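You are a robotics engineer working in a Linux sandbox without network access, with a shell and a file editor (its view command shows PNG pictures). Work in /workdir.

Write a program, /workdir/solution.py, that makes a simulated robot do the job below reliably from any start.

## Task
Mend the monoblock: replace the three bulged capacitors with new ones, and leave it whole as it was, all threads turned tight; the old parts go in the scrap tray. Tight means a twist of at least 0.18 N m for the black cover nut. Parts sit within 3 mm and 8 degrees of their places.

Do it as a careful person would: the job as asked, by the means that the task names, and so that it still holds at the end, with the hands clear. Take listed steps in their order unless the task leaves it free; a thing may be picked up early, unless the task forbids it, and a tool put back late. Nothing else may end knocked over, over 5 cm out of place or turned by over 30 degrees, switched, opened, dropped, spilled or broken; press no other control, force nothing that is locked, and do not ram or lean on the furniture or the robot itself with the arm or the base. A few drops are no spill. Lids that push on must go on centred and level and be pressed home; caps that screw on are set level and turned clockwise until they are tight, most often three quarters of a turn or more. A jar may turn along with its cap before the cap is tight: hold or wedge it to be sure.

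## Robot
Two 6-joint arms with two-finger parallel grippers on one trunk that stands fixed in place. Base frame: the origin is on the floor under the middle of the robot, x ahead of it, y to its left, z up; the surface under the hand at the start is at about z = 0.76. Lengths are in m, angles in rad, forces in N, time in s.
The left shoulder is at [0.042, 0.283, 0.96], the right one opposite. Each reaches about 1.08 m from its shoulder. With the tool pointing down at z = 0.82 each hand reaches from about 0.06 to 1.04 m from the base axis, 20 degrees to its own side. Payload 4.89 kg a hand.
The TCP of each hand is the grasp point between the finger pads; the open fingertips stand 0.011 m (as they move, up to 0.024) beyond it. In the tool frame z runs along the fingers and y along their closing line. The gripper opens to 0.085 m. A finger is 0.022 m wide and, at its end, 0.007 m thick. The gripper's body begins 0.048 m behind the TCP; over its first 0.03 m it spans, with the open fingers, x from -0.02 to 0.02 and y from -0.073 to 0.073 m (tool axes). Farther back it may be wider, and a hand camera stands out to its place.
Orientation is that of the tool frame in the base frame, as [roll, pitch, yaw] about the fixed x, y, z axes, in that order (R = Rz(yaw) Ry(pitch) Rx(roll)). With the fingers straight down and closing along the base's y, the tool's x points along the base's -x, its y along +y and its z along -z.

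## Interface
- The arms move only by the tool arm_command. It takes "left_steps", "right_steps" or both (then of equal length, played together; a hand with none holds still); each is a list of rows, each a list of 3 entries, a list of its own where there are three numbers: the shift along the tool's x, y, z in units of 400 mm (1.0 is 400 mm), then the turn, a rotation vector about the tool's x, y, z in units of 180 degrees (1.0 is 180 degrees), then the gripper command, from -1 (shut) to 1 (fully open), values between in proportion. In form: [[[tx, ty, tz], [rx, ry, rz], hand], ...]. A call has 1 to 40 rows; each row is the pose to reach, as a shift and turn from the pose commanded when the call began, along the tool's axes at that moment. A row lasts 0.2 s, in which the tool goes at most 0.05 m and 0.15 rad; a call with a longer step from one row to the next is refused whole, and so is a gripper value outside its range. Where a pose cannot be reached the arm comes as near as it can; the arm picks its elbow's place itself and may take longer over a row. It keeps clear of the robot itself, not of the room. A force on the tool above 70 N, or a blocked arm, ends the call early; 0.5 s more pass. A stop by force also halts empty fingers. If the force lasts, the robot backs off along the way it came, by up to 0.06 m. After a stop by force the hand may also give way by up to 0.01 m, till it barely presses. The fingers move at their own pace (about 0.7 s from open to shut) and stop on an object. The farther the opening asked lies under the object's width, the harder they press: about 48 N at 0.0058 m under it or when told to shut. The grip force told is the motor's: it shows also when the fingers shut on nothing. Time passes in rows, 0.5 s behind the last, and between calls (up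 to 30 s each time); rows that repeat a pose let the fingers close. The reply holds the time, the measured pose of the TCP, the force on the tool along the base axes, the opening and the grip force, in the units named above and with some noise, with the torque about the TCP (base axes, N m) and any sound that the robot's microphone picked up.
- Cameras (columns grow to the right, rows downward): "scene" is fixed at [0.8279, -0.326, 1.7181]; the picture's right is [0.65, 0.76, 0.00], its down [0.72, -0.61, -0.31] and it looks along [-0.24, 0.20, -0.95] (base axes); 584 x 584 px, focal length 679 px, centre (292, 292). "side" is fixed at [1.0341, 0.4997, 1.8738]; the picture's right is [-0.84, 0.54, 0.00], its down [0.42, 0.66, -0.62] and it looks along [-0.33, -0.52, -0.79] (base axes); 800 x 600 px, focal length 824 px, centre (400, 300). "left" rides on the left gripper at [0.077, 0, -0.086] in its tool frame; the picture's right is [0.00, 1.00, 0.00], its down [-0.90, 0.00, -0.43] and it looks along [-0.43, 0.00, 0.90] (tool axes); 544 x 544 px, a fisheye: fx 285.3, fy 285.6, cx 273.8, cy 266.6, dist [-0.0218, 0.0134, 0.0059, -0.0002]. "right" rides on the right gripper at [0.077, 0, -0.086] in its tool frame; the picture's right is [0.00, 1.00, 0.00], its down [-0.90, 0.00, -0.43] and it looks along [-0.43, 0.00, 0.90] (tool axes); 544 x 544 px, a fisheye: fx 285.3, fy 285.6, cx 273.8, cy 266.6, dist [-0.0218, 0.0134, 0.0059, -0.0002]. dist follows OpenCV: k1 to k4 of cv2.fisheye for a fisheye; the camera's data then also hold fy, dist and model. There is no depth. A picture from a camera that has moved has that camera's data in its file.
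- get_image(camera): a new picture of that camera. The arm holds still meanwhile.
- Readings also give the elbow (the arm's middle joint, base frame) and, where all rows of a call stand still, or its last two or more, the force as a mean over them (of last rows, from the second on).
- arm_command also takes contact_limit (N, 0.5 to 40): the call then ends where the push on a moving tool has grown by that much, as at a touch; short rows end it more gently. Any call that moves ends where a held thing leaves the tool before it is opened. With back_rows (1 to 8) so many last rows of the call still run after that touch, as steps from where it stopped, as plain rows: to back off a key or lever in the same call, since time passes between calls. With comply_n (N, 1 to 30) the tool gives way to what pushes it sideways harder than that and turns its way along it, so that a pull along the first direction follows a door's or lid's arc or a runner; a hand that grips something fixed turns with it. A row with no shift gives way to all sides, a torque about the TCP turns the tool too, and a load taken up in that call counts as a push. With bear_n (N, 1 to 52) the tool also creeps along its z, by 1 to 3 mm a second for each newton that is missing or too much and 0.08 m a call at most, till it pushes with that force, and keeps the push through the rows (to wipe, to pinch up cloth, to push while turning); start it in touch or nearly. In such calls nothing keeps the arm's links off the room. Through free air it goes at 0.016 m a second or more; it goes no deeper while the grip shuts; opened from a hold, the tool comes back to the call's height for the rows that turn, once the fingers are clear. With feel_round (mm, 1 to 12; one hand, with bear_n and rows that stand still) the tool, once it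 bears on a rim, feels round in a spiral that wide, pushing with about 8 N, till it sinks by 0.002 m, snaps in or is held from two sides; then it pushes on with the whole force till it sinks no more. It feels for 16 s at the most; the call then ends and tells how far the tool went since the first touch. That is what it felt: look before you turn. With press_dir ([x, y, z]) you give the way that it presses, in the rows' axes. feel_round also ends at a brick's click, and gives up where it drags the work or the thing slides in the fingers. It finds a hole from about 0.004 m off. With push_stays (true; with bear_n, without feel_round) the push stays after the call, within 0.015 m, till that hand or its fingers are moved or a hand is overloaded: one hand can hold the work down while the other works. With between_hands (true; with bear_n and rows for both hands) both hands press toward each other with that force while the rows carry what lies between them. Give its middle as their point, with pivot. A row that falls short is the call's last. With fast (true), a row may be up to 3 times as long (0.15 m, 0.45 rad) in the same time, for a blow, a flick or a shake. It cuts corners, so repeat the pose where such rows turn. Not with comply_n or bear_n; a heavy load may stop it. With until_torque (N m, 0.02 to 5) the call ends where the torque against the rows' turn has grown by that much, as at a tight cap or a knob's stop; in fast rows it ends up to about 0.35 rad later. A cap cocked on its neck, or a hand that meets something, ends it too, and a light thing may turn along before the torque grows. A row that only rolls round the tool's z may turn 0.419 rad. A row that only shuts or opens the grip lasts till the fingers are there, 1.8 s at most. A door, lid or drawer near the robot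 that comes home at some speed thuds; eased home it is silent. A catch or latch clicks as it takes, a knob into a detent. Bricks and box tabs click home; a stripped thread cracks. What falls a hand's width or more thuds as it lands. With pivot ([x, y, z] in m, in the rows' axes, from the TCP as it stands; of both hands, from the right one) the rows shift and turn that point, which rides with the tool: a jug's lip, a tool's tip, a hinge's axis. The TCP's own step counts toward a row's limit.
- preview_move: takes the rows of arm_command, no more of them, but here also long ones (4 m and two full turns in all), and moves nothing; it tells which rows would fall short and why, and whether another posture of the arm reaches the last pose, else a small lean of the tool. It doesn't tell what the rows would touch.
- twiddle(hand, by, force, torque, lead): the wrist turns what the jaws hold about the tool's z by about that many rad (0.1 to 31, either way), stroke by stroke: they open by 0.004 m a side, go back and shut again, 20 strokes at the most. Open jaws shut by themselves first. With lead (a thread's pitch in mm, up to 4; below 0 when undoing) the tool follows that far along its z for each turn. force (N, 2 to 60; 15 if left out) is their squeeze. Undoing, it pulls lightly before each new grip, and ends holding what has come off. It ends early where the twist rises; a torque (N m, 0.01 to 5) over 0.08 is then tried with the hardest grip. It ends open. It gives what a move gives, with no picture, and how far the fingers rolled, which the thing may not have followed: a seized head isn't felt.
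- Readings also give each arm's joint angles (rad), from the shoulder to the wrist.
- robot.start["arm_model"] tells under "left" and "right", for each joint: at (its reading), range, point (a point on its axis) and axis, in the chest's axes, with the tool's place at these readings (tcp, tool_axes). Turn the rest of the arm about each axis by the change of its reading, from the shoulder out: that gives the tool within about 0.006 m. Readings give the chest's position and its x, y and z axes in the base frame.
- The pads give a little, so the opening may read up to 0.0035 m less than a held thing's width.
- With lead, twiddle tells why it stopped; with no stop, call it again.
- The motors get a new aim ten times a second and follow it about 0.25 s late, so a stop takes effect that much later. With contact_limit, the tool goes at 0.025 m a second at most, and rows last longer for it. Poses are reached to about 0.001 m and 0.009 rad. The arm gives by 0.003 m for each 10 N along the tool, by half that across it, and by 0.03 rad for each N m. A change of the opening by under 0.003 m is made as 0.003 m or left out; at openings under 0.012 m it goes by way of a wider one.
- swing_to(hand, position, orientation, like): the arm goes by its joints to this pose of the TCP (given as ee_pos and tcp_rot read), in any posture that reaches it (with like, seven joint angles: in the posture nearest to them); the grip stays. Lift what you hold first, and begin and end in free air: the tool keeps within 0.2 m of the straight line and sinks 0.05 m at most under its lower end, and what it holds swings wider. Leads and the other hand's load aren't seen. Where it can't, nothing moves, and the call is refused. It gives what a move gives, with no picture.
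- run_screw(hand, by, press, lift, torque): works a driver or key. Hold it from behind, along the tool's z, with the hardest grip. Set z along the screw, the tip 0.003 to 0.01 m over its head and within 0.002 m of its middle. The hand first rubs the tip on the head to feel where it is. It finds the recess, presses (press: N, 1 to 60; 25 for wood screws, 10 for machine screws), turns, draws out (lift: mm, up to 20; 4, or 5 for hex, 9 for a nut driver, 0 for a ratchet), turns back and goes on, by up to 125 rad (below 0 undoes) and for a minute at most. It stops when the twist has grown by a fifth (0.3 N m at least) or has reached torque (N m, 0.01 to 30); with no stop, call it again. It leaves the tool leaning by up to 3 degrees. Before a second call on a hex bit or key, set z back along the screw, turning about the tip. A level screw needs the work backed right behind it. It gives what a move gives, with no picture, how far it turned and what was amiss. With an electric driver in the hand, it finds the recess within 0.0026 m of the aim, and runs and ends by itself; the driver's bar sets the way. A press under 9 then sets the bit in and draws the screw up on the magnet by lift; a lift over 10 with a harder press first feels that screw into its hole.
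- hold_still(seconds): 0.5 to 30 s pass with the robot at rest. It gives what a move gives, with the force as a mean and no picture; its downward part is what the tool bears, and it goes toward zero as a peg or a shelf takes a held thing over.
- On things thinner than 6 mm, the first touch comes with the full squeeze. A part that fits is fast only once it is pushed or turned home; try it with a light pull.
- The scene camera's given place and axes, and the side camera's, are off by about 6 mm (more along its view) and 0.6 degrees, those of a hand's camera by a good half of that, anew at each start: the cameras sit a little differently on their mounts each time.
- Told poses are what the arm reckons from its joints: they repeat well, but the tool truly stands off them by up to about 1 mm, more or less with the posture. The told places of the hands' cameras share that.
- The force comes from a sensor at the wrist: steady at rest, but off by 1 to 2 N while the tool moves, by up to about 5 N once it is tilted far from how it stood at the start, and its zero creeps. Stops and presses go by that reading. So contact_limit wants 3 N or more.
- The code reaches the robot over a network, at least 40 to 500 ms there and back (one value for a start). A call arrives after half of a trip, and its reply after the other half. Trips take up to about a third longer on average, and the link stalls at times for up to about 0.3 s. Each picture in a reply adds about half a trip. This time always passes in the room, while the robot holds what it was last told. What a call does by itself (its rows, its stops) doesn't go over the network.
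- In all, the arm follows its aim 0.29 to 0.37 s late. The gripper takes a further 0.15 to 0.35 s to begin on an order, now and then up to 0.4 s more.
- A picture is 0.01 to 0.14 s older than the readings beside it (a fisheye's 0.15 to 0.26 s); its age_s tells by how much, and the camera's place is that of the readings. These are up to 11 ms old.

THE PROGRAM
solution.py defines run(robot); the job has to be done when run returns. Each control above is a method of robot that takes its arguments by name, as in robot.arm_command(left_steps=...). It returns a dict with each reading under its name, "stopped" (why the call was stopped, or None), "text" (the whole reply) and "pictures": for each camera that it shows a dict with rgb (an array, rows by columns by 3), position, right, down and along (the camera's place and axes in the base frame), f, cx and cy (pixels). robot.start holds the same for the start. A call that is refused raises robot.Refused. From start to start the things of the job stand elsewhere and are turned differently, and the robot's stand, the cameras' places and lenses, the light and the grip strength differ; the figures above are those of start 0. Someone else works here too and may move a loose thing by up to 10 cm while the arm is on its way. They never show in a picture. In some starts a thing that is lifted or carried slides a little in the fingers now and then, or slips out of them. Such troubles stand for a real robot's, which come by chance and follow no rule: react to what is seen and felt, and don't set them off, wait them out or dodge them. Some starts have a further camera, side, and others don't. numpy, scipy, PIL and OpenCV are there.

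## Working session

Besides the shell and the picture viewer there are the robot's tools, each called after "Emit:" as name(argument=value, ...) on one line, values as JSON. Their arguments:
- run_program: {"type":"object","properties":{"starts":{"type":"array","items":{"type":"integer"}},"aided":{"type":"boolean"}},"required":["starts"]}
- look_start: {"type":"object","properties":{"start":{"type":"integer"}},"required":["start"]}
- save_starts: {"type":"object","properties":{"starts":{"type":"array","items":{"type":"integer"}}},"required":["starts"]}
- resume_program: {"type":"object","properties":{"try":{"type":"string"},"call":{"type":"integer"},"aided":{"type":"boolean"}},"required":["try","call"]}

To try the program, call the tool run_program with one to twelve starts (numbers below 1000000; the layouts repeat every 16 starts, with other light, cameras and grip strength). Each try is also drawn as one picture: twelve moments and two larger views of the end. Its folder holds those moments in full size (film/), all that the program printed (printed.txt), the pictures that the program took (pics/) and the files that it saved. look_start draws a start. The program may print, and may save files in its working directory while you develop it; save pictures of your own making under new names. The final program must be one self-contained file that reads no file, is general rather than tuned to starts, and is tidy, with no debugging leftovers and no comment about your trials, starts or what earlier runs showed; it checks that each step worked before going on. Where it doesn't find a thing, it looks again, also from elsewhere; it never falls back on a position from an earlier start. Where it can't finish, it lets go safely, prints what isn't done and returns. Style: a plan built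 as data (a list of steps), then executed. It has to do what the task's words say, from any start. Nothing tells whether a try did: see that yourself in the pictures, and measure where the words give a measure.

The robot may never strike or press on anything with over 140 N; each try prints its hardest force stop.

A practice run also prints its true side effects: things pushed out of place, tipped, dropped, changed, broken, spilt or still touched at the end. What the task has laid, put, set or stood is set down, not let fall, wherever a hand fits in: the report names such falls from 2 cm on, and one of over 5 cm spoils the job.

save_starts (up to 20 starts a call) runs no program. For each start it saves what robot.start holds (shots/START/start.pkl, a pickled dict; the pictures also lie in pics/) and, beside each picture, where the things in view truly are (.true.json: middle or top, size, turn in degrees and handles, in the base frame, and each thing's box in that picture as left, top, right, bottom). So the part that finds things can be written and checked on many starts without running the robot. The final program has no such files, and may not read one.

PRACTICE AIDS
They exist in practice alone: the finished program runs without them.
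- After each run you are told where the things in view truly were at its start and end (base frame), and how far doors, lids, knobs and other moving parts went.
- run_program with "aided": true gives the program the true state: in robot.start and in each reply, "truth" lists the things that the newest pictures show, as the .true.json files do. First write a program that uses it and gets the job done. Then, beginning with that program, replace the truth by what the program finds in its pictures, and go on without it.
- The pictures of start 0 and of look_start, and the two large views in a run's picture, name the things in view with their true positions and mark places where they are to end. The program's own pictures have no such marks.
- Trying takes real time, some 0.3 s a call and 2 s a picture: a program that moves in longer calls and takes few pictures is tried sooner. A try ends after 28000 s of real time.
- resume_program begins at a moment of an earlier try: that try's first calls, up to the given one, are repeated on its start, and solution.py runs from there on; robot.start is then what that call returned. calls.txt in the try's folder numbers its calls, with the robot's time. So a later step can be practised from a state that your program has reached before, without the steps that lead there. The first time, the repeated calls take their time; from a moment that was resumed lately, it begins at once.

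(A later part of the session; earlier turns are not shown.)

```bash
cd /workdir/dev && cat a_core.py b_hand.py
```

```text
from itertools import combinations

import cv2
import numpy as np
from scipy import ndimage
from scipy.optimize import least_squares
from scipy.spatial.distance import cdist
from scipy.spatial.transform import Rotation

UP = np.array([0.0, 0.0, 1.0])
QUARTER = np.pi / 2
BOARD_HEIGHT = 0.012
HOVER = 0.04
GOOD_MATCH = 0.3


class Trouble(Exception):
    """A step did not work out."""


# ---------------------------------------------------------------- geometry

def vec(*parts):
    return np.hstack(parts).astype(float)


def unit(v):
    return v / (np.linalg.norm(v, axis=-1, keepdims=True) + 1e-12)


def wrap(angle, period=2 * np.pi):
    return (angle + period / 2) % period - period / 2


def heading(angle):
    return np.stack([np.cos(angle), np.sin(angle), np.zeros_like(angle)], -1)


def bearing(v):
    return np.arctan2(v[..., 1], v[..., 0])


def spin(rotvec):
    return Rotation.from_rotvec(rotvec).as_matrix()


def pose(place=(0, 0, 0), axes=np.eye(3)):
    t = np.eye(4)
    t[:3, :3], t[:3, 3] = axes, place
    return t


def flat_pose(x, y, z, yaw=0.0):
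    return pose((x, y, z), spin(UP * yaw))


def yaw_of(t):
    return float(bearing(t[:3, 0]))


def shifted(t, by):
    return pose(t[:3, 3] + by, t[:3, :3])


def backed(t, by):
    """A tool pose drawn back along the fingers; t may be a stack of poses."""
    return t @ pose((0, 0, -by))


def swivelled(t, centre, angle):
    """A pose turned about the upright line through a centre."""
    return pose(centre, spin(UP * angle)) @ pose(-np.asarray(centre)) @ t


def apart(a, b):
    return float(np.linalg.norm(a[:2, 3] - b[:2, 3]))


def carry(t, points):
    """Points of a frame in the frame around it; t may be a stack of poses."""
    points = np.asarray(points, float)
    if t.ndim == 2:
        return points @ t[:3, :3].T + t[:3, 3]
    return points @ np.swapaxes(t[..., :3, :3], -1, -2) + t[..., None, :3, 3]


def inverse(t):
    return pose(-t[:3, :3].T @ t[:3, 3], t[:3, :3].T)


def turn_between(a, b):
    return Rotation.from_matrix(b[:3, :3] @ a[:3, :3].T).as_rotvec()


def fingers_down(yaw=0.0, tilt=0.0, cant=0.0):
    """Tool axes. At yaw 0 the camera is on the robot's side; a tilt above 0 leans the wrist away from the
    camera's side, about the closing line; cant leans the closing line itself."""
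    return spin(UP * yaw) @ np.diag([-1.0, 1.0, -1.0]) @ spin([cant, 0, 0]) @ spin([0, tilt, 0])


def grid(*axes):
    return np.stack(np.meshgrid(*axes, indexing="ij"), -1).reshape(-1, len(axes)).astype(float)


def spread(frames, places):
    """Each of the frames shifted to each of the places."""
    frames = np.tile(frames, (len(places), 1, 1, 1))
    frames[..., :3, 3] += places[:, None]
    return frames.reshape(-1, 4, 4)


def straight(a, b, step=0.045, turn_step=0.14):
    """Poses along the straight way from a to b, without a."""
    shift, turn = b[:3, 3] - a[:3, 3], turn_between(a, b)
    n = int(max(1, np.ceil(np.linalg.norm(shift) / step - 1e-6), np.ceil(np.linalg.norm(turn) / turn_step - 1e-6)))
    return [pose(a[:3, 3] + shift * k / n, spin(turn * k / n) @ a[:3, :3]) for k in range(1, n + 1)]


class Chain:
    """Closed-form kinematics of one arm, with the lengths taken from the robot's own model."""

    def __init__(self, start, side):
        model = start["arm_model"][side]
        point, axis = np.array(model["point"]), np.array(model["axis"])
        across = axis[1]
        self.sign = float(np.sign(axis[0, 2]))
        self.base = point[0] + start["chest position"]
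        self.upper = np.linalg.norm(np.cross(point[3] - point[1], across))
        self.fore = np.linalg.norm(np.cross(point[4] - point[3], across))
        self.aside = (point[6] - point[0]) @ across
        self.wrist = abs((point[6] - point[5]) @ axis[5])
        self.hand = (model["tcp"] - point[5]) @ np.array(model["tool_axes"])[2]
        self.limits = np.delete(np.array(model["range"]), 2, 0)

    def joints(self, t):
        """Joint angles for tool poses (..., 4, 4), and the reach to spare in m (below 0: not reached)."""
        t = np.asarray(t)
        x, z = t[..., :3, 0], t[..., :3, 2]
        centre = t[..., :3, 3] - self.hand * z - self.base
        far = np.maximum(np.hypot(centre[..., 0], centre[..., 1]), 0.2)
        azimuth = bearing(centre) - np.arcsin(self.aside / far)
        out, across = heading(azimuth), heading(azimuth + QUARTER)
        bend = np.arcsin(np.clip(-self.sign * (z * across).sum(-1), -1, 1))
        pitch = np.arctan2(-(z * out).sum(-1), -z[..., 2])
        r = np.sqrt(far ** 2 - self.aside ** 2) - self.wrist * np.cos(pitch)
        h = centre[..., 2] + self.wrist * np.sin(pitch)
        span = np.hypot(r, h)
        elbow = np.arccos(np.clip((span ** 2 - self.upper ** 2 - self.fore ** 2) / (2 * self.upper * self.fore), -1, 1))
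        lift = np.arctan2(r, h) - np.arctan2(self.fore * np.sin(elbow), self.upper + self.fore * np.cos(elbow))
        x0 = UP * np.sin(pitch)[..., None] - out * np.cos(pitch)[..., None]
        roll = np.arctan2((x * np.cross(z, x0)).sum(-1), (x * x0).sum(-1))
        q = np.stack([self.sign * azimuth, lift, elbow, lift + elbow - pitch, bend + QUARTER, self.sign * roll], -1)
        inside = ((q > self.limits[:, 0] + 0.03) & (q < self.limits[:, 1] - 0.03)).all(-1) & (np.abs(bend) < 1.25)
        spare = self.upper + self.fore - span
        return q, np.where(inside, spare, np.minimum(spare, -0.01))

    def links(self, q):
        """The tool's axes, and the places of the elbow, two wrist joints and wrist centre, for joint angles."""
        turn, lift, elbow, wrist, bend, roll = np.moveaxis(q, -1, 0)[..., None]
        out, across = heading(self.sign * turn[..., 0]), heading(self.sign * turn[..., 0] + QUARTER)
        pitch = lift + elbow - wrist
        middle = self.base + self.upper * (out * np.sin(lift) + UP * np.cos(lift))
        first = middle + self.fore * (out * np.sin(lift + elbow) + UP * np.cos(lift + elbow))
        second = first + self.aside * across
        x0 = UP * np.sin(pitch) - out * np.cos(pitch)
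        z = self.sign * across * np.cos(bend) - (UP * np.cos(pitch) + out * np.sin(pitch)) * np.sin(bend)
        x = x0 * np.cos(roll) + np.cross(z, x0) * np.sin(self.sign * roll)
        return np.stack([x, np.cross(z, x), z], -1), np.stack([middle, first, second, second - self.wrist * x0], -2)

    def within_reach(self, t, spare=0.005):
        """The pose, drawn toward the shoulder as far as it takes."""
        for _ in range(3):
            lack = spare - self.joints(t)[1]
            if lack > 0:
                t = shifted(t, unit((self.base - t[:3, 3] + self.hand * t[:3, 2]) * [1, 1, 0]) * lack)
        return t

    def swing(self, a, b, step=0.045):
        """Poses from a to b, without a: the TCP goes straight, the wrist joints turn evenly."""
        qa, qb = self.joints(a)[0], self.joints(b)[0]
        fine = self.links(qa + (qb - qa) * np.linspace(0, 1, 17)[:, None])[0]
        turn = Rotation.from_matrix(fine[1:] @ fine[:-1].transpose(0, 2, 1)).magnitude().max() * 16
        n = int(np.ceil(max(np.linalg.norm(b[:3, 3] - a[:3, 3]) / step, turn / 0.135)))
        share = np.arange(1, n)[:, None] / max(n, 1)
        places = a[:3, 3] + (b[:3, 3] - a[:3, 3]) * share
        return [pose(p, r) for p, r in zip(places, self.links(qa + (qb - qa) * share)[0])] + [b]


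# ---------------------------------------------------------------- cameras

class View:
    """One picture with the camera that took it."""

    def __init__(self, picture, mount=np.eye(4)):
        self.rgb = np.asarray(picture["rgb"], np.float32)
        axes = np.stack([picture["right"], picture["down"], picture["along"]], 1)
        self.told = pose(picture["position"], Rotation.from_matrix(axes).as_matrix())
        self.frame = self.told @ mount
        self.focal = vec(picture["f"], picture.get("fy", picture["f"]))
        self.centre = vec(picture["cx"], picture["cy"])
        self.fisheye = picture.get("model") == "fisheye"
        self.dist = vec(picture.get("dist", []), np.zeros(5))[:5]
        rows, columns = np.indices(self.rgb.shape[:2])
        lens = np.hypot(columns - self.centre[0], rows - self.centre[1]) < 1.05 * self.focal[0]
        self.usable = (lens | (not self.fisheye)).astype(np.uint8)
        self.layers, self.tool = {}, None

    @property
    def eye(self):
        return self.frame[:3, 3]

    def pixels(self, points):
        p = (np.asarray(points) - self.eye) @ self.frame[:3, :3]
        k = self.dist
        if self.fisheye:
            r = np.hypot(p[..., 0], p[..., 1]) + 1e-12
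            angle = np.arctan2(r, p[..., 2])
            a2 = np.minimum(angle * angle, 2.0)
            flat = p[..., :2] * (angle * (1 + a2 * (k[0] + a2 * (k[1] + a2 * (k[2] + a2 * k[3])))) / r)[..., None]
        else:
            flat = p[..., :2] / np.maximum(p[..., 2:], 1e-6)
            r2 = np.minimum((flat * flat).sum(-1), 1.0)
            flat = flat * (1 + r2 * (k[0] + r2 * (k[1] + r2 * k[4])))[..., None]
        return self.centre + self.focal * flat

    def hide(self, tool, balls):
        """Marks the pixels that these balls of a tool cover as not usable."""
        centres = carry(tool, balls[:, :3])
        depth = (centres - self.eye) @ self.frame[:3, 2]
        sizes = self.focal[0] * (1.25 * balls[:, 3] + 0.001) / np.linalg.norm(centres - self.eye, axis=1)
        for (u, v), size in zip(self.pixels(centres[depth > 0.02]), sizes[depth > 0.02]):
            cv2.circle(self.usable, (int(u), int(v)), int(size + 1), 0, -1)

    def hide_load(self, balls):
        """Marks all that lies behind a held thing as not usable."""
        points = carry(self.tool, (balls[:, None, :3] + 2 * balls[:, None, 3:] * grid(*[(-0.6, 0.6)] * 3)).reshape(-1, 3))
        cv2.fillConvexPoly(self.usable, cv2.convexHull(self.pixels(points).astype(np.int32)), 0)

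    def sample(self, image, points, outside=0):
        """Values of an image of this view at points in the room."""
        uv = self.pixels(points).astype(np.float32)
        flat = uv.reshape(-1, 2)
        rows = np.concatenate([flat, np.zeros((512 - len(flat) % 512, 2), np.float32)]).reshape(-1, 512, 2)
        values = cv2.remap(image, rows, None, cv2.INTER_LINEAR, borderValue=(outside,) * 4)
        return values.reshape(-1, *image.shape[2:])[:len(flat)].reshape(uv.shape[:-1] + image.shape[2:])


# ---------------------------------------------------------------- arms

class Link:
    """The line to the robot; keeps the newest readings."""

    def __init__(self, robot):
        self.robot, self.last = robot, robot.start

    def call(self, name, **arguments):
        try:
            reply = getattr(self.robot, name)(**arguments)
        except self.robot.Refused as refusal:
            raise Trouble(f"the robot refused {name}: {refusal}") from refusal
        if "t" in reply:
            self.last = reply
        return reply


class Hand:
    """One arm with its gripper and camera."""

    def __init__(self, link, side):
        self.link, self.side = link, side
        self.chain = Chain(link.robot.start, side)
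        self.aim = self.now
        self.opening = min(self.width, 0.085)
        self.mount = np.eye(4)
        self.camera = inverse(self.now) @ View(link.robot.start["pictures"][side]).told
        self.held, self.hold, self.held_width = None, np.eye(4), 0.0
        self.unladen = self.push

    def reading(self, name):
        return np.array(self.link.last[f"{self.side}_{name}"], float)

    @property
    def now(self):
        return pose(self.reading("ee_pos"), Rotation.from_euler("xyz", self.reading("tcp_rot")).as_matrix())

    @property
    def width(self):
        return float(self.reading("grip_width"))

    @property
    def push(self):
        """The upward force on the tool."""
        return float(self.reading("force")[2])

    @property
    def twist(self):
        return float(self.reading("ft_torque")[2])

    def facing(self, point):
        """The yaw at which the camera is between the shoulder and a point."""
        return float(bearing(point - self.chain.base))

    def reaches(self, point):
        return np.linalg.norm((point - self.chain.base)[:2]) < 0.93

    def load_balls(self):
        if not self.held:
            return np.zeros((0, 4))
        balls = self.held.balls()
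        return np.c_[carry(self.hold, balls[:, :3]), balls[:, 3]]

    def load_above(self, frame):
        return (self.now @ self.hold)[2, 3] - frame[2, 3]

    def balls(self):
        """Balls in the tool frame that wrap the gripper and what it holds."""
        return np.vstack([tool_balls(max(self.width, self.opening)), self.load_balls()])

    def heard(self, sound):
        return any(sound in line for line in self.link.last["text"].splitlines() if "heard" in line)

    def play(self, poses, **options):
        """Runs through the poses. Returns why it stopped early, or None."""
        grip = float(np.clip(self.opening / 0.085 * 2 - 1, -1, 1))
        for first in range(0, len(poses), 40):
            part, back = poses[first:first + 40], inverse(self.aim)
            steps = [back @ t for t in part]
            rows = [[(s[:3, 3] / 0.4).tolist(), (Rotation.from_matrix(s[:3, :3]).as_rotvec() / np.pi).tolist(), grip]
                    for s in steps]
            reply = self.link.call("arm_command", **{f"{self.side}_steps": rows}, **options)
            stopped = reply["stopped"] or ("out of reach" if "out of reach" in reply["text"] else None)
            self.aim = part[-1]
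            if stopped or "bear_n" in options:
                same_axes = np.allclose(steps[-1][:3, :3], np.eye(3), atol=1e-6) and "measured one" not in reply["text"]
                self.aim = pose(self.now[:3, 3], (self.aim if same_axes else self.now)[:3, :3])
            if self.held and (self.width < self.held_width - 0.004 or "left the tool" in reply["text"]):
                lost, self.held = self.held, None
                lost.drop(self.now @ self.hold)
                raise Trouble(f"the {lost.name} slipped out of the fingers")
            if stopped:
                return stopped
        return None

    def slide(self, target, step=0.04, rest=0, **options):
        return self.play(straight(self.aim, target, step) + [target] * rest, **options)

    def shift(self, by, step=0.04, rest=0, **options):
        return self.slide(shifted(self.aim, by), step, rest, **options)

    def feel(self, by, step=0.002, limit=4.0):
        """Shifts slowly till it touches something; tells whether it did."""
        return self.shift(by, step, contact_limit=limit) is not None

    def feel_round(self, force, radius):
        """Feels round for the way down, and pushes."""
        self.play([self.aim] * 3, bear_n=force, feel_round=radius, press_dir=(-self.aim[2, :3]).tolist())

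    def settle(self, target, point=(0, 0, 0), within=0.0003):
        """In free air: brings a point of the tool to where it is at the target pose."""
        for _ in range(3):
            if np.linalg.norm(turn_between(self.now, self.aim)) > 0.014:
                self.aim = self.now
            elif np.linalg.norm(miss := carry(target, point) - carry(self.now, point)) < within:
                return
            else:
                self.aim = shifted(target, -miss)
            self.slide(target, rest=1)

    def relax(self):
        """Takes the strain off the arm."""
        self.slide(pose(self.now[:3, 3], self.aim[:3, :3]))

    def press(self, force):
        """Feels its way down and bears on what it meets."""
        self.unladen = self.push
        if not self.feel(-UP * 0.022):
            raise Trouble("the fingers found nothing to bear on")
        for _ in range(8):
            if (lack := force - (self.push - self.unladen)) < 4:
                return
            self.shift(-UP * lack / 3500, 0.003, rest=1)
        raise Trouble("what the fingers bear on gives way")

    def holds_fast(self):
        """A light pull at what the fingers grip."""
        start, height = self.aim, self.now[2, 3]
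        self.shift(UP * (height + 0.0025 - start[2, 3]), rest=2)
        if self.push > self.unladen - 3 and self.now[2, 3] - height > 0.001:
            return False
        self.slide(start)
        return True

    def grip(self, opening):
        self.opening = opening
        self.play([self.aim])

    def pinch(self, width):
        """Grips hard; tells whether something of that width is between the fingers."""
        self.grip(width - 0.007 if width > 0.015 else 0.0)
        return abs(self.width - width + 0.0005) < 0.0028

    def look(self):
        view = View(self.link.call("get_image", camera=self.side)["pictures"][self.side], self.mount)
        view.tool = view.told @ inverse(self.camera)
        view.hide(view.tool, tool_balls(self.width))
        return view
```

```bash
cd /workdir/dev && cat c_see.py d_space.py
```

```text
# ---------------------------------------------------------------- seeing

SHADES = {
    "red": lambda r, g, b: 2 * (r - g - np.abs(g - b)) / (r + 20),
    "green": lambda r, g, b: 2.5 * (g - np.maximum(r, b)) / (g + 20),
    "blue": lambda r, g, b: 2 * (b - np.maximum(3 * r - 2 * g, g)) / (b + 20),
    "yellow": lambda r, g, b: 1.5 * (g - b - 3 * np.abs(0.86 * r - g)) / (g + 20),
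    "teal": lambda r, g, b: 2.5 * (np.minimum(g, b) - r - np.abs(g - b)) / (g + 20),
    "pink": lambda r, g, b: (np.minimum(r - g, 0.7 * b) - 2 * np.maximum(g - b, 0)) / 50,
    "brown": lambda r, g, b: 5 / (r + 20) * np.min(
        [0.9 * r - g, 2 * (g - b), 1.5 * g - 0.66 * r, 1.4 * b - 0.63 * g, 1.4 * r - 2.5 * g + 1.1 * b], axis=0),
    "wood": lambda r, g, b: np.minimum(1 - (np.abs(g - 0.7 * r) + np.maximum(b - 0.72 * g, 0)) / (0.22 * r + 2), (r - b - 12) / 30),
    "grey": lambda r, g, b: 1 - 2.4 * np.ptp([r, g, b], axis=0) / (np.max([r, g, b], axis=0) + 20),
    "black": lambda r, g, b: 1.25 - (np.ptp([r, g, b], axis=0) + 0.2 * g) / 40,
    "white": lambda r, g, b: np.min([r, g, b], axis=0) / 130 - 0.2,
}


def shade(view, name):
    """An image that is about 1 where a pixel has the named colour, and 0 or less where it has not."""
    if name not in view.layers:
        view.layers[name] = SHADES[name](*cv2.split(view.rgb)).astype(np.float32)
    return view.layers[name]


class Prism:
    """A part of a thing's looks: a circle (one size) or rectangle (two half sizes) drawn out along z."""

    def __init__(self, colour, size, low, high=None, x=0.0, y=0.0, hole=False, count=40, sides=(0, 1, 2, 3)):
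        self.colour, self.centre, self.sign = colour, vec(x, y, 0), -1 if hole else 1
        self.low, self.high = low, low if high is None else high
        self.radius = size if np.isscalar(size) else None
        if self.radius:
            self.normals = heading(np.arange(count) * 2 * np.pi / count)
            self.points = self.normals * size + self.centre
        else:
            half, points, normals = vec(size, 0), [], []
            for out in heading(np.array(sides) * QUARTER):
                along = np.cross(UP, out) * half
                n = max(4, round(count * np.abs(along).sum() / (2 * half.sum())))
                points += [out * half + along * share for share in np.linspace(-1, 1, n + 2)[1:-1]]
                normals += [out] * n
            self.points, self.normals = np.array(points) + self.centre, np.array(normals)

    def contour(self, eye):
        """Points on the outline as it shows from the eye, and the way out of the colour at each."""
        facing = ((eye - self.points) * self.normals).sum(1) > 0
        points, ways = [], []
        for z, up in ((self.high, 1), (self.low, -1)):
            on = facing ^ (up * (eye[2] - z) > 0)
            rim, out = self.points[on] + UP * z, self.normals[on]
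            way = unit(np.cross(rim - eye, np.cross(UP, out)))
            points.append(rim)
            ways.append(way * np.sign((way * (out + UP * up)).sum(1))[:, None])
        aside = (eye - self.centre) * [1, 1, 0]
        if self.radius and np.linalg.norm(aside) > 2 * self.radius:
            n = int(len(self.points) * (self.high - self.low) / (2 * np.pi * self.radius) * np.hypot(*unit(eye)[:2]))
            for side in (-1, 1):
                out = heading(bearing(aside) + side * np.arccos(self.radius / np.linalg.norm(aside)))
                points.append(self.centre + out * self.radius + UP * np.linspace(self.low, self.high, n + 2)[1:-1, None])
                ways.append(np.tile(out, (n, 1)))
        return np.vstack(points), self.sign * np.vstack(ways)


def edges(view, part, frame, width):
    """Seeks a part's outline within width of where it should be. Rows: point, way, miss, pixel size, strength."""
    eye = carry(inverse(frame), view.eye)
    points, ways = part.contour(eye)
    pixel = np.linalg.norm(points - eye, axis=1) / view.focal[0]
    step, index = np.maximum(width, 3 * pixel) / 10, np.arange(-16, 17)
    lines = carry(frame, (points[:, None] + (step[:, None] * index)[..., None] * ways[:, None]).reshape(-1, 3))
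    lines = lines.reshape(-1, len(index), 3)
    profile = view.sample(shade(view, part.colour), lines)
    usable = view.sample(view.usable, lines) > 0
    drop = -8 * ndimage.gaussian_filter1d(profile, 2.2, order=1)[:, 6:-6]
    inside = np.clip(2.5 * ndimage.gaussian_filter1d(profile, 1.5)[:, 1:-11], 0, 1)
    clear = ndimage.minimum_filter1d(usable, 9)[:, 6:-6]
    strength = np.clip(drop, 0, None) * inside * clear
    best = np.argmax(np.sqrt(strength) * (1 - 0.005 * index[6:-6] ** 2), 1)
    found = np.clip(2.5 * np.take_along_axis(strength, best[:, None], 1)[:, 0], 0, 1)
    slope = np.linalg.norm(ndimage.gaussian_filter1d(view.sample(view.rgb, lines), 2.2, 1, order=1), axis=2)[:, 6:-6]
    for _ in range(5):
        middle = np.clip(best, 1, 19)
        around = np.take_along_axis(slope, middle[:, None] + [-1, 0, 1], 1)
        best = middle + np.argmax(around, 1) - 1
    bend = np.minimum(around @ [1, -2, 1], -1e-6)
    miss = (middle - 10 + np.clip(around @ [0.5, 0, -0.5] / bend, -1, 1)) * step
    return np.c_[points, ways, miss, pixel, found][clear[:, 10]]


def fit(views, parts, frame, slack, width=0.006, axes=None):
    """Moves a frame till the outlines of its parts lie on the pictures' edges. slack tells how far it may be off
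    along and about the axes (its own if none are given). Returns it, and the share of the outlines that match."""
    stiff, moved = 1 / np.maximum(np.asarray(slack, float), 1e-6) ** 2, np.zeros(6)
    inner = np.eye(3) if axes is None else axes.T @ frame[:3, :3]
    for width in width * np.array([1, 0.8, 0.5, 0.3, 0.15, 0, 0]):
        rows = np.vstack([edges(view, part, frame, width) for view in views for part in parts] + [np.zeros((0, 9))])
        if len(rows) < 12:
            return frame, 0.0
        point, way, miss, pixel, found = rows[:, :3] @ inner.T, rows[:, 3:6] @ inner.T, *rows[:, 6:].T
        lever, move = np.c_[way, np.cross(point, way)], np.zeros(6)
        for scale in (2, 1, 0.7):
            off = (miss - lever @ move) / (scale * np.maximum(pixel, width / 4))
            weight = found ** 2 / (1 + off ** 2) ** 2 / (2 * pixel) ** 2
            move = np.linalg.solve((lever.T * weight) @ lever + np.diag(stiff), lever.T @ (weight * miss) - stiff * moved)
        frame, moved = frame @ pose(move[:3] @ inner, spin(move[3:] @ inner)), moved + move
    return frame, float(np.mean(found * np.exp(-((miss - lever @ move) / (1.2 * pixel)) ** 2)))


class Chart:
    """A square grid over a part of the bench."""

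    def __init__(self, centre, half, cell):
        self.cell, self.corner = cell, np.asarray(centre[:2]) - half
        self.shape = tuple(np.ceil(2 * np.broadcast_to(half, 2) / cell).astype(int))

    def place(self, cells, z):
        cells = np.asarray(cells)
        return np.concatenate([self.corner + cells * self.cell, np.full(cells.shape[:-1] + (1,), z)], -1)

    def plane(self, z):
        return self.place(np.moveaxis(np.indices(self.shape), 0, -1), z)

    def read(self, image, points):
        cells = np.moveaxis((points[..., :2] - self.corner) / self.cell, -1, 0)
        return ndimage.map_coordinates(image, cells, order=1, mode="nearest")

    def votes(self, views, colours, z):
        """For each cell at that height: how many views show one of the colours there, and how many show the cell."""
        plane, shown, seen = self.plane(z), 0.0, 0.0
        for view in views:
            usable = view.sample(view.usable, plane)
            colour = view.sample(np.max([shade(view, name) for name in colours], 0), plane)
            shown, seen = shown + np.clip(2.5 * colour - 0.5, 0, 1) * usable, seen + usable.astype(float)
        return shown, seen


def candidates(views, part, level, centre, reach, count, allowed=lambda points: True):
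    """Frames on a level, within reach of a centre, at which the pictures have a patch like that part."""
    half = np.abs(part.points - part.centre).max(0)
    cell, rim = np.clip(half[:2].min() / 7, 0.0015, 0.007), min(0.6 * half[:2].min(), 0.015)
    chart, size = Chart(centre, np.add(reach, half.max()), cell), int((np.hypot(*half[:2]) + rim) / cell) + 1
    shown, seen = chart.votes(views, [part.colour], level + (part.low + 2 * part.high) / 3)
    evidence = shown / (seen + 0.5)
    offsets = (np.moveaxis(np.indices((2 * size + 1,) * 2), 0, -1) - size) * cell
    yaws = [0.0] if part.radius else np.arange(-QUARTER, QUARTER, 1.5 * cell / half.max())
    score, turn = np.zeros(chart.shape), np.zeros(chart.shape)
    for yaw in yaws:
        away = outline_distance(block(flat_pose(0, 0, 0, yaw), *half[:2], 0, rounding=part.radius or 0), offsets)
        inside, around = away < 0, (away > cell) & (away < cell + rim)
        likeness = cv2.filter2D(evidence, -1, inside / inside.sum() - 0.8 * around / around.sum(), borderType=cv2.BORDER_CONSTANT)
        score, turn = np.maximum(score, likeness), np.where(likeness > score, yaw, turn)
    score *= allowed(chart.plane(level))
    peaks = np.argwhere((score == ndimage.maximum_filter(score, int(2.4 * half[:2].min() / cell))) & (score > 0.08))
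    peaks = sorted(map(tuple, peaks), key=lambda peak: -score[peak])[:count]
    return [flat_pose(*chart.place(peak, level), turn[peak]) for peak in peaks]


def landmarks(view, z):
    """Distinct spots of a picture laid flat on the bench: places, rays in the camera's axes, looks."""
    chart = Chart(view.eye + view.frame[:3, 2] * 0.08, 0.26, 0.0008)
    plane = chart.plane(z)
    flat = view.sample(view.rgb.mean(2).astype(np.uint8), plane)
    mask = cv2.erode(view.sample(view.usable, plane), np.ones((9, 9), np.uint8))
    spots, looks = cv2.SIFT_create(1500, contrastThreshold=0.012).detectAndCompute(flat, mask)
    if len(spots) < 10:
        return None
    places = chart.place([spot.pt[::-1] for spot in spots], z)
    return places, unit((places - view.eye) @ view.frame[:3, :3]), looks, np.array([(s.angle, s.size) for s in spots])


def calibrate(views, z):
    """How a hand's camera truly sits on its mount, from spots seen in several pictures, and the bench's height."""
    found = [(view, marks) for view in views if (marks := landmarks(view, z))]
    pairs = []
    for k, (one, a) in enumerate(found):
        for other, b in found[:k]:
            near = cv2.BFMatcher().knnMatch(a[2], b[2], k=2)
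            i, j = np.array([(m.queryIdx, m.trainIdx) for m, n in near if m.distance < 0.8 * n.distance], int).reshape(-1, 2).T
            good = ((np.linalg.norm(a[0][i] - b[0][j], axis=1) < 0.05) & (a[3][i, 1] < 12)
                    & (np.abs(wrap(a[3][i, 0] - b[3][j, 0], 360)) < 20))
            pairs.append((one.told, other.told, a[1][i[good]], b[1][j[good]]))
    if sum(len(pair[2]) for pair in pairs) < 80:
        raise Trouble("the hand's camera shows too little to be calibrated")

    def rays(x):
        mount = pose(x[:3], spin(x[3:]))
        for one, other, a, b in pairs:
            one, other = one @ mount, other @ mount
            yield one[:3, 3], other[:3, 3] - one[:3, 3], a @ one[:3, :3].T, b @ other[:3, :3].T

    def misses(x):
        parts = [x[:3] * 100, x[3:] * 50]
        for _, base, a, b in rays(x):
            na, nb = np.cross(base, a), np.cross(base, b)
            parts.append(285 * (na * b).sum(1) / np.sqrt((na ** 2).sum(1) + (nb ** 2).sum(1)))
        return np.concatenate(parts)

    x = least_squares(misses, np.zeros(6), loss="soft_l1", f_scale=0.5, x_scale=1e-3).x
    x = least_squares(misses, x, loss="cauchy", f_scale=0.3, x_scale=1e-3).x
    heights = []
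    for eye, base, a, b in rays(x):
        normal = np.cross(a, b)
        good = (np.linalg.norm(normal, axis=1) > 0.25) & (np.abs(unit(normal) @ base) < 0.0006)
        depth = (np.cross(base, b) * normal).sum(1) / ((normal ** 2).sum(1) + 1e-12)
        heights.append((eye[2] + a[:, 2] * depth)[good])
    levels = z + np.arange(-0.02, 0.02, 0.0001)
    above = np.concatenate(heights) - levels[:, None]
    support = sum(np.exp(-((above - step) / 0.0015) ** 2).sum(1) for step in (0, BOARD_HEIGHT))
    return pose(x[:3], spin(x[3:])), levels[np.argmax(support)]


# ---------------------------------------------------------------- room to move

def block(frame, half_x, half_y, top, x=0.0, y=0.0, rounding=0.0):
    """An upright solid on the bench, given in a frame: place, heading, half sizes, corner radius, top."""
    place = carry(frame, (x, y, top))
    return vec(place[:2], yaw_of(frame), half_x, half_y, rounding, place[2])


def outline_distance(solid, points):
    x, y, yaw, half_x, half_y, rounding, _ = solid
    dx, dy = points[..., 0] - x, points[..., 1] - y
    u = np.abs(dx * np.cos(yaw) + dy * np.sin(yaw)) - half_x + rounding
    v = np.abs(dy * np.cos(yaw) - dx * np.sin(yaw)) - half_y + rounding
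    return corner_distance(u, v) - rounding


def corner_distance(u, v):
    return np.hypot(np.maximum(u, 0), np.maximum(v, 0)) + np.minimum(np.maximum(u, v), 0)


class Room:
    """What stands on the bench: the known things, and outlines of the clutter behind them at a few heights."""

    FAR = 0.03

    def __init__(self, bench, things):
        self.bench, self.things = bench, things
        self.chart, self.open_part, self.clutter, self.bare = None, None, [], []

    def solids(self, skip=()):
        return [solid for thing in self.things if thing.frame is not None and thing not in skip for solid in thing.solids()]

    def parking(self, side):
        """Where the idle hand of that side waits."""
        return vec(0.5, np.sign(side) * 0.45, self.bench + 0.29)

    def holds(self, point):
        """Whether a point is over the open part of the bench, the only place where things are sought."""
        return self.open_part is None or outline_distance(self.open_part, point) < 0

    def floor(self, point, skip=()):
        """The height of the highest broad surface under a point."""
        return max([self.bench] + [s[6] for s in self.solids(skip) if min(s[3:5]) > 0.014 and outline_distance(s, point) < 0])

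    def in_sight(self, view, point, skip=()):
        line = np.linspace(point + UP * 0.008, view.eye, 30)[1:]
        hidden = any(((outline_distance(s, line) < 0) & (line[:, 2] < s[6])).any() for s in self.solids(skip) if min(s[3:5]) > 0.03)
        return bool(view.sample(view.usable, point[None])[0]) and not hidden

    def map(self, views, board, caps):
        """Whatever is neither wood nor board is clutter, up to where some view sees past it."""
        self.chart = chart = Chart(board.frame[:3, 3] + [0.06, 0, 0], (0.28, 0.62), 0.002)
        cells = chart.plane(0)
        off_board = outline_distance(board.solids()[0], cells)
        behind = (off_board > 0.002) & (cells[..., 0] > board.frame[0, 3] - 0.1)
        off_caps = np.min([outline_distance(cap.solids()[0], cells) for cap in caps] + [np.ones(chart.shape)], 0)

        def distance(mask):
            return (ndimage.distance_transform_edt(~mask) - ndimage.distance_transform_edt(mask) - 0.5 + mask) * chart.cell

        def covered(colours, height):
            shown, seen = chart.votes(views, colours, self.bench + height)
            return shown < np.minimum(1.2, 0.45 * seen + 0.01)

        def without_specks(mask):
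            patches = ndimage.label(ndimage.binary_opening(mask, np.ones((2, 2))))[0]
            return (patches > 0) & (np.bincount(patches.ravel())[patches] > 60)

        self.clutter = [(self.bench + top, distance(without_specks(covered(["wood", "teal"], section) & behind & (off_caps > spare))))
                        for section, top, spare in ((0.009, 0.018, 0.002), (0.027, 0.033, 0.014), (0.045, 0.05, 0.02))]
        beside = (off_board > 0) & (np.abs(cells[..., 0] - board.frame[0, 3]) < 0.115)
        grounds = ((["teal", "white"], BOARD_HEIGHT, off_board < 0), (["teal"], BOARD_HEIGHT, off_board < 0), (["wood"], 0, beside))
        self.bare = [(self.bench + height, colours, distance(ndimage.binary_opening(covered(colours, height) | ~area, np.ones((3, 3)))))
                     for colours, height, area in grounds]

    def gaps(self, points, radii, skip=()):
        """How far each ball is from the nearest thing, up to FAR."""
        flat, radii = points.reshape(-1, 3), np.broadcast_to(radii, points.shape[:-1]).reshape(-1)
        low = flat[:, 2] - radii
        gap = np.minimum(low - self.bench, self.FAR)
        for solid in self.solids(skip):
            k = np.flatnonzero(low < solid[6] + self.FAR)
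            k = k[np.abs(flat[k, :2] - solid[:2]).max(1) < np.hypot(*solid[3:5]) + radii[k] + self.FAR]
            gap[k] = np.minimum(gap[k], corner_distance(outline_distance(solid, flat[k]), flat[k, 2] - solid[6]) - radii[k])
        for top, distance in self.clutter:
            k = np.flatnonzero(low < top + self.FAR)
            gap[k] = np.minimum(gap[k], corner_distance(self.chart.read(distance, flat[k]), flat[k, 2] - top) - radii[k])
        return gap.reshape(points.shape[:-1])

    def clearance(self, tools, balls, skip=()):
        """The least gap of a set of balls at each tool pose."""
        return self.gaps(carry(np.asarray(tools), balls[:, :3]), balls[:, 3], skip).min(-1)

    def arm_clearance(self, chain, tools):
        joints = chain.links(chain.joints(tools)[0])[1]
        return self.gaps(joints, 0.07).min(-1)

    def leeway(self, hand, tools, opening, skip=(), lift=0.03):
        """The least gap of the gripper at each pose and on the way in; -1 where the arm cannot work there."""
        tools = np.asarray(tools).reshape(-1, 4, 4)
        way = np.stack([backed(tools, by) for by in (0, 0.012, 0.026, HOVER)] + [pose(UP * lift) @ tools])
        good = hand.chain.joints(way)[1].min(0) > 0.002
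        good &= np.linalg.norm(backed(way, 0.16)[..., :3, 3] - self.parking(-hand.chain.base[1]), axis=-1).min(0) > 0.2
        good[good] = self.arm_clearance(hand.chain, tools[good]) > 0.004
        balls = np.vstack([finger_balls(opening), body_balls(opening) + [0, 0, 0, 0.003]])
        gap = np.full(len(tools), -1.0)
        gap[good] = self.clearance(way[:3, good], balls, skip).min(0)
        return gap

    def free_spots(self, rim, colour, turns, margin):
        """Frames on bare ground at which a thing with that rim and colour shows, and has a margin to everything else."""
        outline = np.unique(np.vstack([rim * [share, share, 0] for share in (1, 0.66, 0.33, 0)]).round(4), axis=0)
        spots = []
        for level, bare in ((level, bare) for level, colours, bare in self.bare if colour not in colours):
            places = self.chart.place(np.argwhere(bare[::5, ::5] > np.abs(outline).max(0)[:2].min() + 0.006) * 5, level)
            frames = spread([flat_pose(0, 0, 0, turn) for turn in turns], places)
            frames = frames[self.chart.read(bare, carry(frames, outline)).min(1, initial=1) > 0.006]
            for solid in self.solids():
                if solid[6] > level + 0.003:
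                    frames = frames[outline_distance(solid, carry(frames, outline)).min(1, initial=1) > margin]
            spots.append(frames)
        return np.unique(np.concatenate(spots), axis=0)


def tip_depth(opening):
    """How far the fingertips stand beyond the TCP."""
    return np.sqrt(0.0575 ** 2 - (opening / 2 - 0.0057) ** 2) - 0.0335


def finger_balls(opening):
    half, tip = opening / 2, tip_depth(opening)
    one = np.vstack([grid(np.linspace(-0.01, 0.01, 5), [half + 0.001, half + 0.006], [tip - 0.001], [0.001]),
                     grid([-0.0075, 0, 0.0075], [half + 0.0035], tip - np.arange(0.006, 0.037, 0.0075), [0.0035]),
                     grid([-0.0025, 0.0025], [half + 0.009], tip - vec(0.013, 0.02, 0.027, 0.034), [0.0048])])
    return np.vstack([one, one * [1, -1, 1, 1]])


def body_balls(opening):
    half, tip = opening / 2, tip_depth(opening)
    knuckle, heel = vec(half + 0.005, tip - 0.043), vec(half + 0.022, tip - 0.05)
    outer = vec(min(0.056 + 0.33 * half, 0.062), -0.064 - 0.58 * half)
    links = [(0.007, (knuckle + heel) / 2)] + [(0.007, p) for p in np.linspace(heel, outer, 5)]
    links += [(0.012, p) for p in np.linspace(knuckle, (0.0127, -0.083), 4)]
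    one = np.array([(side * x, y, z, 0.0075) for x, (y, z) in links for side in (-1, 1)])
    rim = heading(np.arange(12) * np.pi / 6) * 0.03 - UP * 0.113
    camera = carry(pose((0.0825, 0, -0.101), spin([0, -0.445, 0])), grid(*[[-0.007, 0.007]] * 3))
    return np.vstack([one, one * [1, -1, 1, 1],
                      grid([0], [-0.022, 0, 0.022], [-0.07, -0.09], [0.02]),
                      np.c_[rim, np.full(12, 0.009)], grid([0], [0], [-0.14, -0.17, -0.2], [0.041]),
                      grid([-0.049, -0.035], [-0.011, 0.011], [-0.092, -0.104, -0.116], [0.0075]),
                      np.c_[camera, np.full(8, 0.008)], [(0.048, 0, -0.12, 0.008), (0.063, 0, -0.113, 0.008)]])


def tool_balls(opening):
    return np.vstack([finger_balls(opening), body_balls(opening)])


def arm_balls(hand, tool, opening):
    """Balls in the base frame around a gripper and its wrist."""
    balls = tool_balls(opening)[::2] + [0, 0, 0, 0.003]
    joints = hand.chain.links(hand.chain.joints(tool)[0])[1]
    return np.vstack([np.c_[carry(tool, balls[:, :3]), balls[:, 3]], np.c_[joints, np.full(4, 0.06)]])


def ball_gap(a, b):
    return (cdist(a[:, :3], b[:, :3]) - a[:, 3:] - b[:, 3]).min()


def route(room, hand, goal, other_arm, margin=0.014):
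    """The lowest clear way to a pose: up, across, down. Near its ends it may be as tight as they are."""
    chain, start, balls = hand.chain, hand.aim, hand.balls()
    ends = np.array([start[:3, 3], goal[:3, 3]])
    tight = np.minimum(room.clearance([start, goal], balls) - 0.001, margin)
    for level in ends[:, 2].min() + np.arange(0, 0.24, 0.012):
        a, b = (shifted(t, UP * max(0, level - t[2, 3])) for t in (start, goal))
        path, legs = [start], []
        for leg, poses in enumerate((straight(start, a, 0.03), chain.swing(a, b), straight(b, goal, 0.03))):
            for t in poses:
                t = goal if np.allclose(t, goal) else chain.within_reach(t, 0.003)
                path += straight(path[-1], t, 0.048, 0.147) if not np.allclose(t, path[-1], atol=1e-5) else []
            path += path[-1:] if len(path) > len(legs) + 1 else []
            legs += [leg] * (len(path) - len(legs) - 1)
        if not legs:
            return [goal]
        tools, legs = map(np.array, zip(*[(t, leg) for a, b, leg in zip(path, path[1:], legs) for t in straight(a, b, 0.008, 0.05)]))
        across = (np.maximum(tight, 0) + 0.005 + 0.3 * cdist(tools[:, :2, 3], ends[:, :2])).min(1).clip(None, margin)
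        if ((chain.joints(tools)[1] > 0).all() and (room.arm_clearance(chain, tools) > 0).all()
                and (room.clearance(tools, balls) >= np.choose(legs, [tight[0], across, tight[1]])).all()
                and all(ball_gap(arm_balls(hand, t, hand.opening), other_arm) > 0.004 for t in path[1:])):
            return path[1:]
    raise Trouble("there is no clear way for the arm")
```

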